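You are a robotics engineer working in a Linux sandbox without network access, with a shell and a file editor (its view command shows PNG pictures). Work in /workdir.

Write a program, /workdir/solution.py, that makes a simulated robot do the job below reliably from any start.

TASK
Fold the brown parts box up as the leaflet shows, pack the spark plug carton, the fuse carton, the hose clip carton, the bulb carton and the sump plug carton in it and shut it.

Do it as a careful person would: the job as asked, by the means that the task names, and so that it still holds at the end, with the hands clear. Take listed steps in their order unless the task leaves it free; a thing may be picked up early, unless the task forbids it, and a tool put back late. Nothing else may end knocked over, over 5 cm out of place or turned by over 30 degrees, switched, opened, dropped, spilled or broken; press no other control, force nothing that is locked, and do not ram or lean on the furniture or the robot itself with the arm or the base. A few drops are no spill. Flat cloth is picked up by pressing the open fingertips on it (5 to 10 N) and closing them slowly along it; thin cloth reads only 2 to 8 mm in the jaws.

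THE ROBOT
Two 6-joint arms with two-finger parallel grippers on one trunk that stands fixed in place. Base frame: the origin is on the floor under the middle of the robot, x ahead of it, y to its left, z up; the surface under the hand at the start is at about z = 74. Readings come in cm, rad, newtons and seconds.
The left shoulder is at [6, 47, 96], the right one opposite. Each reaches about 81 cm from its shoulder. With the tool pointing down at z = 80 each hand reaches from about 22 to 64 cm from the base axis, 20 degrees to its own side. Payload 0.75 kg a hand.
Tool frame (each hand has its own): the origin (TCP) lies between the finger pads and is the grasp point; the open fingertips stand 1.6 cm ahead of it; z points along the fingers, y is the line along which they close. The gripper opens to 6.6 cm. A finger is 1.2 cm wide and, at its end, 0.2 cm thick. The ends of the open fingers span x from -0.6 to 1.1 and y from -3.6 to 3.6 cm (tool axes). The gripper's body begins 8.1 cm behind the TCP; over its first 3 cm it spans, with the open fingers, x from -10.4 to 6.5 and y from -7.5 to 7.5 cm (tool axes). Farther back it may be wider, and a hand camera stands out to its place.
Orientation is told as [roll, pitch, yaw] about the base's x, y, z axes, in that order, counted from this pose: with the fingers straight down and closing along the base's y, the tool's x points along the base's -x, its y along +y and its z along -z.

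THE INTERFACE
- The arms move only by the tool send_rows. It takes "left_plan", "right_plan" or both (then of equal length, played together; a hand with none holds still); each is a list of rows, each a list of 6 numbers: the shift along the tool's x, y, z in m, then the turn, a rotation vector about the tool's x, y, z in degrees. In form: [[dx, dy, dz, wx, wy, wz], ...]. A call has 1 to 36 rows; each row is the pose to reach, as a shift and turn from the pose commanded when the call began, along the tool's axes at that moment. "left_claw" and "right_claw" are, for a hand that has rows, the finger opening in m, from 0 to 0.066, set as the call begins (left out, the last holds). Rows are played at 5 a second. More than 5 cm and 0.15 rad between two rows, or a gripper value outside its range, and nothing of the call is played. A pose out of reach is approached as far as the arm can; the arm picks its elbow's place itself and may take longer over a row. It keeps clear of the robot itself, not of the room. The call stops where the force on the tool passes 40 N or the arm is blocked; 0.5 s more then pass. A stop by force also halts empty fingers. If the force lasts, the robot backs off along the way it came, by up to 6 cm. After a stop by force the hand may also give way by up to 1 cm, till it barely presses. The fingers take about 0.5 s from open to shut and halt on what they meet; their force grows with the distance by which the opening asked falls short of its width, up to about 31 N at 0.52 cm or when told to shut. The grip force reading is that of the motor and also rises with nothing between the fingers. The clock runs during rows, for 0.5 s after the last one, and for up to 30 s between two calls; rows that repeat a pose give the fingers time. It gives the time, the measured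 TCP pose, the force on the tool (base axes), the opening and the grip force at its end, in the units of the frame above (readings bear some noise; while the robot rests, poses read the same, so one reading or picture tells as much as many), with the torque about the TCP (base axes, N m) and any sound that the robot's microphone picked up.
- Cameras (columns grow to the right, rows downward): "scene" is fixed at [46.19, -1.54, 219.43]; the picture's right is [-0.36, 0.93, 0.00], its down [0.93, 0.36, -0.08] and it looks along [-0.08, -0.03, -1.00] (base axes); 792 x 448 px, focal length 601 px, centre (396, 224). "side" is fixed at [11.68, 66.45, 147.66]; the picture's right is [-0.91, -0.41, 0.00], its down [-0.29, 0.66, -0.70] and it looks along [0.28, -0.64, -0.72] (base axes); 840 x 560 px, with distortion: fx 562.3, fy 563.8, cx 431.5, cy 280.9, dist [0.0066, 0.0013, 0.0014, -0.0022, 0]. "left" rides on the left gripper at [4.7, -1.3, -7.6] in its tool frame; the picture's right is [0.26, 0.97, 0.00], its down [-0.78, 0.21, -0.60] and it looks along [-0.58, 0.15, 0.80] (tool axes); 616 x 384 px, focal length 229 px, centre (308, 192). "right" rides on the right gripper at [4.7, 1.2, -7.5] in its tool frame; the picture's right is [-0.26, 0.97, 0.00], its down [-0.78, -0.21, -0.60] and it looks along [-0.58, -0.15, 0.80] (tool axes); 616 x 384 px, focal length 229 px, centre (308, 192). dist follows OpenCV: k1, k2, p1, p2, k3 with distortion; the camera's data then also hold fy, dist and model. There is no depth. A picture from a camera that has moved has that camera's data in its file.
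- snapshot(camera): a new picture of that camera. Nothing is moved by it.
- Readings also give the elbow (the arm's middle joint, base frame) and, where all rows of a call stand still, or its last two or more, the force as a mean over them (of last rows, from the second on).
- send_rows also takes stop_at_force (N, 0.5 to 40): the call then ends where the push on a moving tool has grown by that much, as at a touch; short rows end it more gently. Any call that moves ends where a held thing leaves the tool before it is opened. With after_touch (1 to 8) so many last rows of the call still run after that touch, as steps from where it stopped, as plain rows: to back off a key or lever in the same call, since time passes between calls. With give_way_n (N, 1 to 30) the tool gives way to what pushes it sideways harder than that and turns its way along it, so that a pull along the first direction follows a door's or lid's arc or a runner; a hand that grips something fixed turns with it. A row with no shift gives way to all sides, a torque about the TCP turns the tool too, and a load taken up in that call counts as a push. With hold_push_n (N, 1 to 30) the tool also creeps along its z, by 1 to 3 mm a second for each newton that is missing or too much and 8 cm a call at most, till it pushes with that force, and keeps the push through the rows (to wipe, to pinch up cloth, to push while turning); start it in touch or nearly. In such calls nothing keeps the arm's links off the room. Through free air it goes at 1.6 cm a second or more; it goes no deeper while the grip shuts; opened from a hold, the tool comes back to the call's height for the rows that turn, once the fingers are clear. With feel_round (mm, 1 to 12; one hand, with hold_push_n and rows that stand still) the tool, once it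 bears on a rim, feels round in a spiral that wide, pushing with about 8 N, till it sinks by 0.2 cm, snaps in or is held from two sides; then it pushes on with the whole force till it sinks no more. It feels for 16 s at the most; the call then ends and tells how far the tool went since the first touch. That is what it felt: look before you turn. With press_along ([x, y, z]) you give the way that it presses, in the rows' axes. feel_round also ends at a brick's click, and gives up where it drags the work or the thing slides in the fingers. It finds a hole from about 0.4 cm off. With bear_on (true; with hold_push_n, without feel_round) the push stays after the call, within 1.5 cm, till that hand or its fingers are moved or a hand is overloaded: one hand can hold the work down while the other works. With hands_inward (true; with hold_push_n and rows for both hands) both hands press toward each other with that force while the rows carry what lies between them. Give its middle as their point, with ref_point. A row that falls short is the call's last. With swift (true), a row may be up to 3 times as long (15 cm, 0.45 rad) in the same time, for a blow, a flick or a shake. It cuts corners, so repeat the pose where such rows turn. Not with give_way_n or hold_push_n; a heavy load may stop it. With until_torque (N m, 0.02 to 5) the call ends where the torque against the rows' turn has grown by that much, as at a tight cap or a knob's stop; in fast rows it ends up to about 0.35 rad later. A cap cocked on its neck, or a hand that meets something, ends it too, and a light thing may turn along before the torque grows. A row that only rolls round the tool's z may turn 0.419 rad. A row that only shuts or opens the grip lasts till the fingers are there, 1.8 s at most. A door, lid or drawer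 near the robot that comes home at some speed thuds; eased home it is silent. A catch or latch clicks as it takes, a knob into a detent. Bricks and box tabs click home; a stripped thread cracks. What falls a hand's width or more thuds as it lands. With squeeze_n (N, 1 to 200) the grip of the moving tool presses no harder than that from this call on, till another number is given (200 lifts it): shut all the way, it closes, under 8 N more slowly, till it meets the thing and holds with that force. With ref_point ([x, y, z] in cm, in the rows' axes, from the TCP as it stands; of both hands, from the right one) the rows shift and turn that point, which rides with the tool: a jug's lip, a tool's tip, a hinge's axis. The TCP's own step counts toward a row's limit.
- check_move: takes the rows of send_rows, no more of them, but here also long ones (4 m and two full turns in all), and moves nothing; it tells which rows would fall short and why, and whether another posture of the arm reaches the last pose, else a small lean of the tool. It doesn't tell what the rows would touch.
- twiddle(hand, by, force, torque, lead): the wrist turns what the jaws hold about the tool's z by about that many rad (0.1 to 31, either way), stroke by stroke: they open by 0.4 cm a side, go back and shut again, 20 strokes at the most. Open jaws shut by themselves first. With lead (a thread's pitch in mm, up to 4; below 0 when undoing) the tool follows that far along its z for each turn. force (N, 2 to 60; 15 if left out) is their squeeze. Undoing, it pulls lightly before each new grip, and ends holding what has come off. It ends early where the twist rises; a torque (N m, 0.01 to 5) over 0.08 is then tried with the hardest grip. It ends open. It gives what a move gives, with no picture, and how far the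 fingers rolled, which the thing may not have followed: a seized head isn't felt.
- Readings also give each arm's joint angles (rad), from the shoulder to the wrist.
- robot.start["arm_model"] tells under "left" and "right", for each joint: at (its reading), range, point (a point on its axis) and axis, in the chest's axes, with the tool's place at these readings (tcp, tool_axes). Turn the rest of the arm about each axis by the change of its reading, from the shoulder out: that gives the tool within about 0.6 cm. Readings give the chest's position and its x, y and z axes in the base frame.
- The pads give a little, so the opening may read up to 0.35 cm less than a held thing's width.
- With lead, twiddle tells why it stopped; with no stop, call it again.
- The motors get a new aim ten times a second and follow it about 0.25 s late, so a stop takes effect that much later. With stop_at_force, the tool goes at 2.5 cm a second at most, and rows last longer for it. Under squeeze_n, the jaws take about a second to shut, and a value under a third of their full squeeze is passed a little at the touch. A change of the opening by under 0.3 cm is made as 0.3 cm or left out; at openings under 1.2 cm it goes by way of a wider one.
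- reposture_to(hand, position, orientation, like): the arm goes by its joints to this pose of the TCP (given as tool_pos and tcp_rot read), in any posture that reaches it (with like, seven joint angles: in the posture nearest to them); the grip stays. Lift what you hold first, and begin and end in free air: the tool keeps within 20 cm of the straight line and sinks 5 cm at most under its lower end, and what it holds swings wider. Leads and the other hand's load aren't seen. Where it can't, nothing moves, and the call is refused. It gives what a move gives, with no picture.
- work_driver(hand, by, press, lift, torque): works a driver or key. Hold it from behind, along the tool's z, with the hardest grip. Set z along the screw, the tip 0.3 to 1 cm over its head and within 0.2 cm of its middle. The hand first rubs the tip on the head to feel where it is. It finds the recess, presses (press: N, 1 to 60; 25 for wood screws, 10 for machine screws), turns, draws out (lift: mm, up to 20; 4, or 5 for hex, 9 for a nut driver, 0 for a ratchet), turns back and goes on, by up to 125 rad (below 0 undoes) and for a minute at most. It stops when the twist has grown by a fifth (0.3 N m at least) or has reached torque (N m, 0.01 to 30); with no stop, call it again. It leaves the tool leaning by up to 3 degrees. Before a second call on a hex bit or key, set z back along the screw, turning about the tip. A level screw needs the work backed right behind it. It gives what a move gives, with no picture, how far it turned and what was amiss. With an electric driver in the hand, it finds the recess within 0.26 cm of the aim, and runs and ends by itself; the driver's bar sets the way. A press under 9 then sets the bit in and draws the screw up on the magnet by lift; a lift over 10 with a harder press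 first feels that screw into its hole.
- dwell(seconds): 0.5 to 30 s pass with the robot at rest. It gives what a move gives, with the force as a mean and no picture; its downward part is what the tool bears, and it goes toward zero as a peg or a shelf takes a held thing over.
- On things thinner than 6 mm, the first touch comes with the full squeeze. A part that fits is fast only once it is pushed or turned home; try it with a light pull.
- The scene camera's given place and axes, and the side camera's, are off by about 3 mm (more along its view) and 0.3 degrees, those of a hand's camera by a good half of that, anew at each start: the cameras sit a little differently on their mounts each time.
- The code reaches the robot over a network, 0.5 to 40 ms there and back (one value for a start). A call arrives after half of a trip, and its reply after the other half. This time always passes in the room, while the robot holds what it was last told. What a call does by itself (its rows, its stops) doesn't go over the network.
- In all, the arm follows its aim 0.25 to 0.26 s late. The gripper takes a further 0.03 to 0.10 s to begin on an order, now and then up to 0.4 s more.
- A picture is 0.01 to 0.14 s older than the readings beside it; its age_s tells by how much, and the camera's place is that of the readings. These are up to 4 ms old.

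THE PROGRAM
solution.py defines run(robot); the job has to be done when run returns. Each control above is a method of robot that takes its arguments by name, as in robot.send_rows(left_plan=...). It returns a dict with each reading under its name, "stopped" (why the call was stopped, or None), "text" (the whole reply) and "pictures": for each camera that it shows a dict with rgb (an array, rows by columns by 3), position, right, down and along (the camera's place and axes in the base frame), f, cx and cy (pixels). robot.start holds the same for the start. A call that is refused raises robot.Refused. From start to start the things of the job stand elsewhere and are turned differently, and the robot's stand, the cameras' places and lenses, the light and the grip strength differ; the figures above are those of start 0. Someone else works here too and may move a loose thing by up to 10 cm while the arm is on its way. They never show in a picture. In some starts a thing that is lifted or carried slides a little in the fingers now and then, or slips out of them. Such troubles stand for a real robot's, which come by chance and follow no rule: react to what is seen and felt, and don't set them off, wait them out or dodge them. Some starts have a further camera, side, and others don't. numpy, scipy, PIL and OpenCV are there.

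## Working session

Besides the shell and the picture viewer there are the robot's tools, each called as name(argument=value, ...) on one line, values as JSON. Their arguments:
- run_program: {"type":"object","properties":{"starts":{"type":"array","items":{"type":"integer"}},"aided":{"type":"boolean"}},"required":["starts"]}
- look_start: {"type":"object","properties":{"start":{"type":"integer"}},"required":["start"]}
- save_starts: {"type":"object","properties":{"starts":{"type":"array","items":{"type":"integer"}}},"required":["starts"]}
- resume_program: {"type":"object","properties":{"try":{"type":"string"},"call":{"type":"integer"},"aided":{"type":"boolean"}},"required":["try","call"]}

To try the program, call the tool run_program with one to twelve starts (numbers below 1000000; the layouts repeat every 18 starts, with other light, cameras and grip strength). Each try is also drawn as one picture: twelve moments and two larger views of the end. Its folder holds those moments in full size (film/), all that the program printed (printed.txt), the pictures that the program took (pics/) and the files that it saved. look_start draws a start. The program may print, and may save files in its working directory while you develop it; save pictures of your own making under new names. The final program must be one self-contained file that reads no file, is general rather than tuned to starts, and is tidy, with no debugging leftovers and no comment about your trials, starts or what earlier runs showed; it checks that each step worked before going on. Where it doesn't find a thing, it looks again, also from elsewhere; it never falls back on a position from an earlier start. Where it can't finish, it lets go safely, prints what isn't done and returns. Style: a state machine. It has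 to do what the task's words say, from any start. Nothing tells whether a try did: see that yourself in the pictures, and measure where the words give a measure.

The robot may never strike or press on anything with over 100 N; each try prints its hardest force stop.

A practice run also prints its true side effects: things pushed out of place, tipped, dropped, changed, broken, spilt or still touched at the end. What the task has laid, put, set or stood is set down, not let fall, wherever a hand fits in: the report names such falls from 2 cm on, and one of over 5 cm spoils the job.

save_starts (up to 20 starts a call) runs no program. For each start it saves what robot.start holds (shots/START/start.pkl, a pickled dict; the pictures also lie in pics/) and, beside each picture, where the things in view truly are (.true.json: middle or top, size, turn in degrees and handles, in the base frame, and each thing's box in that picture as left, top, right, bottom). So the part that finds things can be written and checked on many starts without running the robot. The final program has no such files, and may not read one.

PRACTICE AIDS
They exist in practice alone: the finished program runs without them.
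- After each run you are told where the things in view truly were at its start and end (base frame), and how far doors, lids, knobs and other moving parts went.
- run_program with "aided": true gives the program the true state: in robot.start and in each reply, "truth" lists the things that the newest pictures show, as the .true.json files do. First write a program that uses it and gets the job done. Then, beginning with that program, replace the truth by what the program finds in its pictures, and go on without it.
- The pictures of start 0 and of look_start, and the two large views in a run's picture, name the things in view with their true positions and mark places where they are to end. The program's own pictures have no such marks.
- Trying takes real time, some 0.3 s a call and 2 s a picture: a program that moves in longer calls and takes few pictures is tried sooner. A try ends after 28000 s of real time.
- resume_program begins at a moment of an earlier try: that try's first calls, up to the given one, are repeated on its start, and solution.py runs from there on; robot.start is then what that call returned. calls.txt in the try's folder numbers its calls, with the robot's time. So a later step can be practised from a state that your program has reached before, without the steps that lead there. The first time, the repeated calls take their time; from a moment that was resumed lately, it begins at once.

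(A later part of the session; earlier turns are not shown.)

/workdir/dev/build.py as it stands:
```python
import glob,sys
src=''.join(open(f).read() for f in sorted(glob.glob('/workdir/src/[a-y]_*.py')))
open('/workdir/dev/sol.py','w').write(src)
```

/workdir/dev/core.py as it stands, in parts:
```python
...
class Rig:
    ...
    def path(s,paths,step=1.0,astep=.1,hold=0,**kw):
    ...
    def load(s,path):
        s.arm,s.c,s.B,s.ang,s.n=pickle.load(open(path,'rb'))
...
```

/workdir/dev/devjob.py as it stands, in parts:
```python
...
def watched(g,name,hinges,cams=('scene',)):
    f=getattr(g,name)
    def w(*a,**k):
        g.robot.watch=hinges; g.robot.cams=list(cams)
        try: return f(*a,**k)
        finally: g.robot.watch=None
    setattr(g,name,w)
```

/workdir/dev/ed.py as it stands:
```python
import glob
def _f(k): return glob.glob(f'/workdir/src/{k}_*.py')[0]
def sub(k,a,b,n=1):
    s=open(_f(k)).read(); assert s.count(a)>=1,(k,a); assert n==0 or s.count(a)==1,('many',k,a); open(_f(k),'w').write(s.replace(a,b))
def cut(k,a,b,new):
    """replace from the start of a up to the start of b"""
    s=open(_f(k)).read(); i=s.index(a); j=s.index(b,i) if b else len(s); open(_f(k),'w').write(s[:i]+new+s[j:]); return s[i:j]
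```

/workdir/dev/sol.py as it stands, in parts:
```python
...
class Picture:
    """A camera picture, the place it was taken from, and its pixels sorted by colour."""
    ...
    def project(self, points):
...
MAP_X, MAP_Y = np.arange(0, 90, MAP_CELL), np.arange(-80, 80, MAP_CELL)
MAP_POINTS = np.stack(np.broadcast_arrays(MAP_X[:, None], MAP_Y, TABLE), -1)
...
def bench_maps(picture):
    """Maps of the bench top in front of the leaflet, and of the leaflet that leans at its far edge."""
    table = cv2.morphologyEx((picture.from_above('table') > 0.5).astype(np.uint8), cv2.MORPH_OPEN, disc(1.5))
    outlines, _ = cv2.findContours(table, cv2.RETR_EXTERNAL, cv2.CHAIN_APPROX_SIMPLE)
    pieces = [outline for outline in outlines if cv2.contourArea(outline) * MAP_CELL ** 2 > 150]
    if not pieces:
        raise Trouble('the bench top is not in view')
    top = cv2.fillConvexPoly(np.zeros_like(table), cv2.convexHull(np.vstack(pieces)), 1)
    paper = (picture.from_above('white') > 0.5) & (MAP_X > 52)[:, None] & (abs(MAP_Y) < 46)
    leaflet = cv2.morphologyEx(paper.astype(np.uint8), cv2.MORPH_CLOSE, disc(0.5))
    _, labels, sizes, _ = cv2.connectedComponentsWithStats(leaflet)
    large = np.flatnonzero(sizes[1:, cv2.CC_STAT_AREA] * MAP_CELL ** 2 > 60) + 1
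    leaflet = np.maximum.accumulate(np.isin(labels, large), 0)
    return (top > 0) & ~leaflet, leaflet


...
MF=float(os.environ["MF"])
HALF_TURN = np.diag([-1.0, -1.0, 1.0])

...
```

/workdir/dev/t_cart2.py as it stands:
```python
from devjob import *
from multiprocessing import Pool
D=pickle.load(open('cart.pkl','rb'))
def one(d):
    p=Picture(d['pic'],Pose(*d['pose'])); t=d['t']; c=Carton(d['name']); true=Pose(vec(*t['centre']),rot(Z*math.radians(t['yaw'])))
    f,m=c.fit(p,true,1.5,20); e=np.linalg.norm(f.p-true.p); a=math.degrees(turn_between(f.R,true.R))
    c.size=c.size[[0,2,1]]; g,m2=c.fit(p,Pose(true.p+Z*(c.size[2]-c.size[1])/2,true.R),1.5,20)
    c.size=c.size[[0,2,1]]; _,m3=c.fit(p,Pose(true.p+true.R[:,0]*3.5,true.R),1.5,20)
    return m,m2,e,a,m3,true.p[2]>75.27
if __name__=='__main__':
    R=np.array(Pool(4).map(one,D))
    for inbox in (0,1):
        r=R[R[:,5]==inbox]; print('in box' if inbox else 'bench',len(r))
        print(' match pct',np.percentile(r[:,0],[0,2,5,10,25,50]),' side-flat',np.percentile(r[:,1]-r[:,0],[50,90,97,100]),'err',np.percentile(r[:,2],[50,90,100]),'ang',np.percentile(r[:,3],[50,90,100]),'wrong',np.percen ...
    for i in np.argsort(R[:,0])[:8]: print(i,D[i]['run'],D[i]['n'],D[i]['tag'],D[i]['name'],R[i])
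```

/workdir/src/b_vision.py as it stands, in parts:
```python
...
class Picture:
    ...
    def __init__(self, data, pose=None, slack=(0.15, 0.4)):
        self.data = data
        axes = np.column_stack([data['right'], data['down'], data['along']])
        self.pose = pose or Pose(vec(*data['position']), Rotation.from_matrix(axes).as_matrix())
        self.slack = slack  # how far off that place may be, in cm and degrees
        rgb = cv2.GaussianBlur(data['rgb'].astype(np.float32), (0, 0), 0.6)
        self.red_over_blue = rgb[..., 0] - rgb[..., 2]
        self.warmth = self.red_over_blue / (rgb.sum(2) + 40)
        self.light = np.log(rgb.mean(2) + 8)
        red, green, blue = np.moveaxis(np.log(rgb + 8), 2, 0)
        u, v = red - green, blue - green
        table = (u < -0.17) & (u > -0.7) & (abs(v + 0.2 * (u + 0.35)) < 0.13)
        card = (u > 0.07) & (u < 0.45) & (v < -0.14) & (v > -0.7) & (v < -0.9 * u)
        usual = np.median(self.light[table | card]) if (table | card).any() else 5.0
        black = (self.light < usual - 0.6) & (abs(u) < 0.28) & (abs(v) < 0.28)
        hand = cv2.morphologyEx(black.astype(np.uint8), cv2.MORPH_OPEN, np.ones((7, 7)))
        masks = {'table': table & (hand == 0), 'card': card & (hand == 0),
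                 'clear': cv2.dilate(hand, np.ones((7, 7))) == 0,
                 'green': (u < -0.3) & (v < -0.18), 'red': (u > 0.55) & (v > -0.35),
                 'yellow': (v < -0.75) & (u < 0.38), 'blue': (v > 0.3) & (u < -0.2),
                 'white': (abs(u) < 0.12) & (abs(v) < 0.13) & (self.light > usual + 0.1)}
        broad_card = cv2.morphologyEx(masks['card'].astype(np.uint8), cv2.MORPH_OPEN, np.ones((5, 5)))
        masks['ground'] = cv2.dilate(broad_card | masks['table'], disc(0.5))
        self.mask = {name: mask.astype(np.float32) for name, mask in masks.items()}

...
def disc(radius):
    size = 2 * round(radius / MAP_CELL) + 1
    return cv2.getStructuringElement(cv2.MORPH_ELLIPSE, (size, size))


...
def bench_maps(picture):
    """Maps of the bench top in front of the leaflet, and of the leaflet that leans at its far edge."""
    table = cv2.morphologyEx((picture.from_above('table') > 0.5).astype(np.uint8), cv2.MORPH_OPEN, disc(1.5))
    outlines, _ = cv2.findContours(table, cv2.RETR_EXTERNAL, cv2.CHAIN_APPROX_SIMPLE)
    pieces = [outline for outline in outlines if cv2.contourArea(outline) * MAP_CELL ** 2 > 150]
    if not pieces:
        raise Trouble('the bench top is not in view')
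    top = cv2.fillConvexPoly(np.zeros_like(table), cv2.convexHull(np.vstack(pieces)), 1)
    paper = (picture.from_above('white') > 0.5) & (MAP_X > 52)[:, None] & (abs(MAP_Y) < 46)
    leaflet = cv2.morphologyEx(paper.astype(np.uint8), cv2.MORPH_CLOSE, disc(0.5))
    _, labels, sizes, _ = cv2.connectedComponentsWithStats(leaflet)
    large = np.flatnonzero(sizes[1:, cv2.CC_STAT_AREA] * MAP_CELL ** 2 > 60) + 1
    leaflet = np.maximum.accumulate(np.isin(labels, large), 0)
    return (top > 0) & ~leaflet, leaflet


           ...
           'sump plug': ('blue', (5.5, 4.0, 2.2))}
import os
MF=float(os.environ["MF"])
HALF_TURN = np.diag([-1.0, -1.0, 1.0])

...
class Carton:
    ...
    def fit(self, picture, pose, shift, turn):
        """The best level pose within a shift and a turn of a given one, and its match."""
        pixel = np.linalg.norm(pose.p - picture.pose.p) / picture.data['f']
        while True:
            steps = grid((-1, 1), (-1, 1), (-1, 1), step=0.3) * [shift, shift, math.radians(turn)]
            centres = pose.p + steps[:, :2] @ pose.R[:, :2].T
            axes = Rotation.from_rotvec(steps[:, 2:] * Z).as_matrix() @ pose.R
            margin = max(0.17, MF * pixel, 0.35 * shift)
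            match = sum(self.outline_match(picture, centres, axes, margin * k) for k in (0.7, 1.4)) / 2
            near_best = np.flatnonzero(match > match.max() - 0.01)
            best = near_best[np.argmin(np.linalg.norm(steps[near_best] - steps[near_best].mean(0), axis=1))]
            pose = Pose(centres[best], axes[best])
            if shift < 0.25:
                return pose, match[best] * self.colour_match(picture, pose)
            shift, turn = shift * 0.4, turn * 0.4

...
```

View /workdir/dev/v.png

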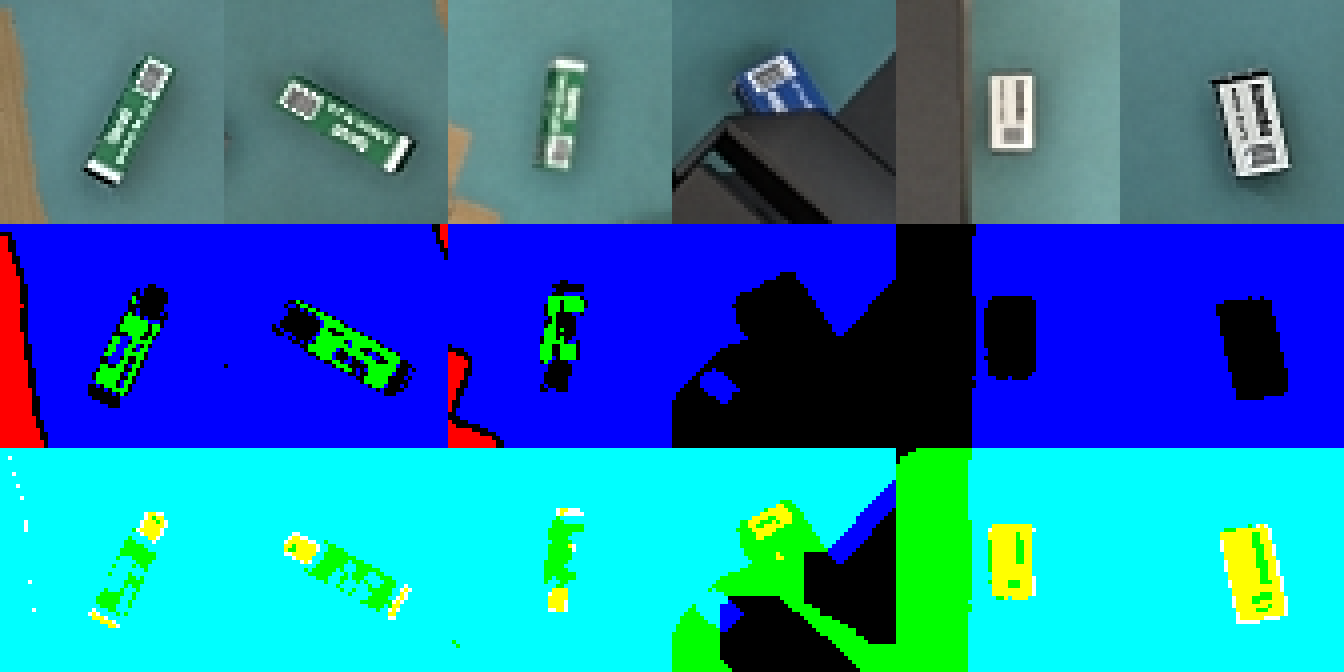

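```bash
cd /workdir/dev; python - <<'E'
from ed import *
cut('b',"        broad_card = cv2.morphologyEx(masks['card']","        self.mask = {","""        table, card = (cv2.morphologyEx(masks[name].astype(np.uint8), cv2.MORPH_OPEN, np.ones((size, size)))
                       for name, size in (('table', 4), ('card', 5)))
        masks['ground'] = cv2.morphologyEx(table | card, cv2.MORPH_CLOSE, np.ones((3, 3)))
""")
sub('b',"('table', 4)","('table', 3)")
sub('b',"    return (top > 0) & ~leaflet, leaflet\n","    return (cv2.erode(top & ~leaflet, disc(1.0)) > 0), leaflet\n")
E
python build.py; for m in 1.3 1.7; do MF=$m python t_scene2.py; done; MF=1.3 python t_cart2.py
```

```text
110 110 [[0.09, 0.16, 0.49, 0.96, 1.31], [0.08, 0.12, 1.54, 4.52, 7.56], [0.61, 0.71, 0.9, 0.97, 0.98], [0.0, 0.0, 0.0, 0.0, 0.53]]
065_start4 spark plug 1.09 1.52 0.66 0 False None
065_start4 hose clip 1.28 1.52 0.9 0 False None
065_start6 sump plug 1.14 -0.48 0.61 0 False None
067_start13 hose clip 0.22 -3.56 0.8 0.5 False [ 72.82 -48.78  75.2 ]
067_start14 fuse 0.96 -2.4 0.7 0 False None
067_start14 hose clip 0.94 1.48 0.95 0.53 False [ 80.58 -46.97  75.2 ]
067_start17 fuse 0.19 -6.48 0.7 0 False None
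067_start6 sump plug 1.31 -0.32 0.62 0 False None
110 110 [[0.09, 0.16, 0.5, 0.93, 1.35], [0.08, 0.08, 1.24, 4.13, 7.12], [0.63, 0.81, 0.95, 0.99, 1.0], [0.0, 0.0, 0.0, 0.0, 0.62]]
065_start4 hose clip 1.32 1.2 0.96 0 False None
065_start6 sump plug 1.2 1.52 0.63 0 False None
067_start13 hose clip 0.28 -3.08 0.85 0.55 False [ 72.85 -48.62  75.2 ]
067_start14 hose clip 0.92 1.08 0.99 0.62 False [ 80.62 -46.92  75.2 ]
067_start6 sump plug 1.35 -1.52 0.64 0 False None
bench 279
 match pct [0.5  0.66 0.79 0.83 0.9  0.92]  side-flat [-0.3   0.    0.    0.22] err [0.48 0.89 1.37] ang [0.34 1.26 3.54] wrong [0.4 0.5 0.8]
in box 71
 match pct [0.49 0.55 0.56 0.64 0.66 0.72]  side-flat [-0.14  0.    0.1   0.32] err [0.48 0.84 1.43] ang [0.8  3.09 7.2 ] wrong [0.33 0.48 0.69]
131 067_start10 598 transfer/set_down fuse [0.49 0.71 0.61 2.63 0.46 1.  ]
341 067_start7 726 pack_carton/transfer bulb [0.5  0.47 0.11 3.54 0.   0.  ]
238 067_start16 65 set_aside/transfer fuse [0.53 0.75 0.31 0.11 0.21 0.  ]
39 065_start1 637 transfer/set_down sump plug [0.55 0.66 0.14 0.11 0.   1.  ]
124 065_start9 615 transfer/set_down sump plug [0.56 0.39 0.5  7.2  0.36 1.  ]
67 065_start4 547 transfer/set_down fuse [0.56 0.58 1.31 6.06 0.   1.  ]
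322 067_start6 629 transfer/set_down hose clip [0.56 0.53 1.43 1.26 0.55 1.  ]
343 067_start7 744 transfer/set_down bulb [0.58 0.46 0.58 1.49 0.33 1.  ]
```

```bash
cd /workdir/dev; python - <<'E'
from ed import *
sub('b','max(0.17, MF * pixel','max(MM, MF * pixel')
sub('b','import os\n','import os\nMM=float(os.environ["MM"])\n')
E
python build.py; for m in 0.22 0.28; do MM=$m MF=1.7 python t_cart2.py | cut -c1-200| head -8; done
python - <<'E'
from ed import *
sub('b',"cv2.morphologyEx(table | card, cv2.MORPH_CLOSE, np.ones((3, 3)))","cv2.dilate(table | card, disc(0.5))")
E
python build.py; MM=0.17 MF=2.2 python t_cart2.py | head -8;  MM=0.17 MF=2.2 python t_scene2.py
```

```text
bench 279
 match pct [0.52 0.76 0.88 0.92 0.96 0.98]  side-flat [-0.31  0.    0.    0.16] err [0.48 0.89 1.44] ang [0.34 1.26 3.54] wrong [0.44 0.57 0.92]
in box 71
 match pct [0.52 0.59 0.63 0.68 0.74 0.78]  side-flat [-0.15  0.    0.05  0.3 ] err [0.45 0.85 1.4 ] ang [0.8  2.4  6.29] wrong [0.37 0.52 0.71]
341 067_start7 726 pack_carton/transfer bulb [0.52 0.48 0.11 3.54 0.   0.  ]
131 067_start10 598 transfer/set_down fuse [0.52 0.75 0.59 3.09 0.46 1.  ]
322 067_start6 629 transfer/set_down hose clip [0.59 0.53 1.4  1.71 0.58 1.  ]
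67 065_start4 547 transfer/set_down fuse [0.59 0.63 1.31 5.14 0.   1.  ]
bench 279
 match pct [0.53 0.83 0.95 0.98 0.99 1.  ]  side-flat [-0.26  0.    0.    0.08] err [0.47 0.89 1.44] ang [0.34 1.26 6.29] wrong [0.47 0.67 0.99]
in box 71
 match pct [0.56 0.63 0.68 0.72 0.77 0.82]  side-flat [-0.17  0.    0.02  0.24] err [0.45 0.92 1.43] ang [0.8  2.63 3.77] wrong [0.41 0.57 0.71]
341 067_start7 726 pack_carton/transfer bulb [0.53 0.48 0.18 6.29 0.   0.  ]
131 067_start10 598 transfer/set_down fuse [0.56 0.79 0.59 3.09 0.46 1.  ]
159 067_start12 44 set_aside/transfer fuse [0.62 0.5  0.6  1.26 0.4  0.  ]
322 067_start6 629 transfer/set_down hose clip [0.63 0.54 1.43 1.71 0.63 1.  ]
bench 279
 match pct [0.48 0.8  0.86 0.88 0.95 0.98]  side-flat [-0.35  0.    0.    0.1 ] err [0.46 0.89 1.44] ang [0.34 1.26 4.23] wrong [0.44 0.57 0.99]
in box 71
 match pct [0.48 0.58 0.61 0.68 0.74 0.8 ]  side-flat [-0.22  0.    0.04  0.4 ] err [0.48 0.91 1.26] ang [0.8  1.71 5.83] wrong [0.37 0.54 0.7 ]
131 067_start10 598 transfer/set_down fuse [0.48 0.76 0.72 0.8  0.34 1.  ]
341 067_start7 726 pack_carton/transfer bulb [0.48 0.47 0.11 4.23 0.   0.  ]
322 067_start6 629 transfer/set_down hose clip [0.57 0.52 1.26 1.26 0.54 1.  ]
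130 067_start10 582 pack_carton/transfer fuse [0.6  1.   0.65 5.83 0.33 1.  ]
110 110 [[0.1, 0.18, 0.48, 0.94, 1.12], [0.08, 0.12, 1.08, 2.9, 9.52], [0.64, 0.79, 0.98, 1.0, 1.0], [0.0, 0.0, 0.0, 0.0, 0.73]]
065_start4 spark plug 1.07 -0.48 0.67 0 False None
065_start4 hose clip 1.12 0.48 0.97 0 True None
065_start6 sump plug 0.9 -7.52 0.64 0 False None
067_start13 hose clip 0.36 -0.84 0.79 0.67 False [ 72.29 -47.59  75.2 ]
067_start14 hose clip 0.94 2.12 0.99 0.73 False [ 80.29 -46.89  75.7 ]
067_start6 sump plug 1.04 -5.92 0.64 0 False None
```

```bash
cd /workdir/dev; python - <<'E'
from ed import *
sub('b',"cv2.dilate(table | card, disc(0.5))","cv2.morphologyEx(table | card, cv2.MORPH_CLOSE, np.ones((3, 3)))")
sub('b','max(MM, MF * pixel','max(0.25, 1.6 * pixel')
cut('b','import os\n','HALF_TURN = np','')
sub('b',"(MAP_X > 52)[:, None] & (abs(MAP_Y) < 46)","(MAP_X > 52)[:, None] & (cv2.erode(top, disc(2)) > 0)")
E
python build.py; grep -n "MM\b\|MF\b\|import os" sol.py; python t_scene2.py; cat > t_b.py <<'E'
from devjob import *
ims=[]
for k in range(18):
    r=sorted(glob.glob(f'/workdir/runs/06[57]_start{k}'))[-1]
    f=open(f'{r}/log.pkl','rb'); l=pickle.load(f)
    p=Picture(l['pic']); bench,leaf=bench_maps(p)
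    o=cv2.remap(l['pic']['rgb'],p.project(MAP_POINTS).astype(np.float32),None,cv2.INTER_LINEAR)[:,:,::-1].copy()
    o[~bench]//=3; o[leaf,2]=160; ims.append(o)
cv2.imwrite('v.png',np.vstack([np.hstack(ims[i:i+3]) for i in range(0,18,3)]))
E
python t_b.py
```

```text
110 110 [[0.09, 0.16, 0.5, 0.94, 1.31], [0.08, 0.08, 1.38, 4.45, 7.12], [0.63, 0.79, 0.94, 0.99, 1.0], [0.0, 0.0, 0.0, 0.0, 0.0]]
065_start4 hose clip 1.27 1.84 0.94 0 False None
065_start6 sump plug 1.14 -1.12 0.63 0 False None
067_start6 sump plug 1.31 -1.52 0.64 0 False None
```

View /workdir/dev/v.png

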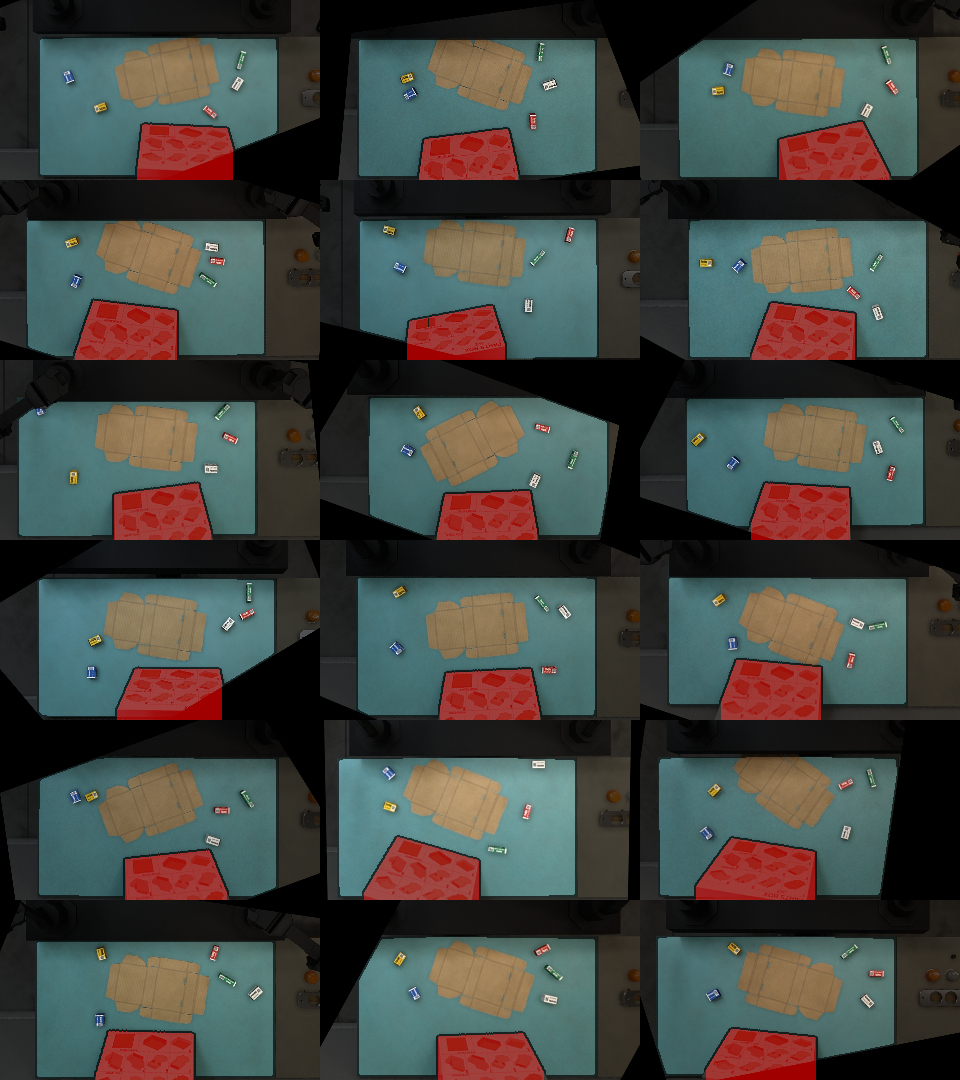

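```bash
cd /workdir/dev; python dry2.py 0 13 17 4 | grep -v "front_wall" | cut -c1-250; cat > ../solution.py <<'E'
import sys; sys.path.insert(0,'/workdir/dev')
from devjob import *
@practice
def run(g):
    H=['front','top','inner','near front ear','far front ear']
    [watched(g,n,H,['scene','left','right']) for n in ('clamp_front','latch_front')]
    g.run()
E
cp ../solution.py stub.py; cp sol.py /tmp/sol_069.py
```

```text
start 13
   sides t 228 apart 3.6 low 3.4 plat 0.9 leaf 59.1 q1 0.96 cart 3.2 
        plat sides:1789 bring_box_to:1304 clear_room:1298 set_aside:1257 slide:1284 row 0/13
The box is folded, packed and shut.
  t 974 calls 520 pics 121 cpu 19 ['fuse:l:0.1', 'SLIDE hose clip', 'SLIDE hose clip', 'hose clip:l:0.3', 'SLIDE spark plug', 'SLIDE spark plug', 'spark plug:l:2.1', 'fuse:l:2.2', 'hose clip:l:1.1', 'bulb:r:1.3', 'sump plug:r:1.4']
start 17
   pack t 165 apart 23.9 low 5.2 plat 1.4 leaf 54.3 q1 1.08 cart 0.9 
        cart pack:1863 pack_carton:1328 transfer:1190 row 3/5
The box is folded, packed and shut.
  t 966 calls 500 pics 115 cpu 19 ['spark plug:l:0.2', 'fuse:l:0.2', 'hose clip:l:0.2', 'spark plug:l:4.6', 'fuse:l:2.8', 'hose clip:l:1.0', 'bulb:r:2.1', 'sump plug:r:1.5']
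start 4
   sides t 202 apart 3.6 low 3.4 plat 1.9 leaf 61.7 q1 0.98 cart 3.5 
        leaf sides:1789 bring_box_to:1304 clear_room:1298 set_aside:1256 transfer:1190 row 3/5
   pack t 164 apart 24.0 low 9.2 plat 1.2 leaf 60.4 q1 1.07 cart 4.9 
        plat pack:1863 pack_carton:1327 set_aside:1257 slide:1282 row 3/4
The box is folded, packed and shut.
  t 934 calls 490 pics 115 cpu 20 ['spark plug:l:0.2', 'hose clip:l:0.7', 'spark plug:l:1.7', 'fuse:l:2.2', 'hose clip:l:1.0', 'SLIDE bulb', 'bulb:r:1.2', 'sump plug:r:1.5']
```

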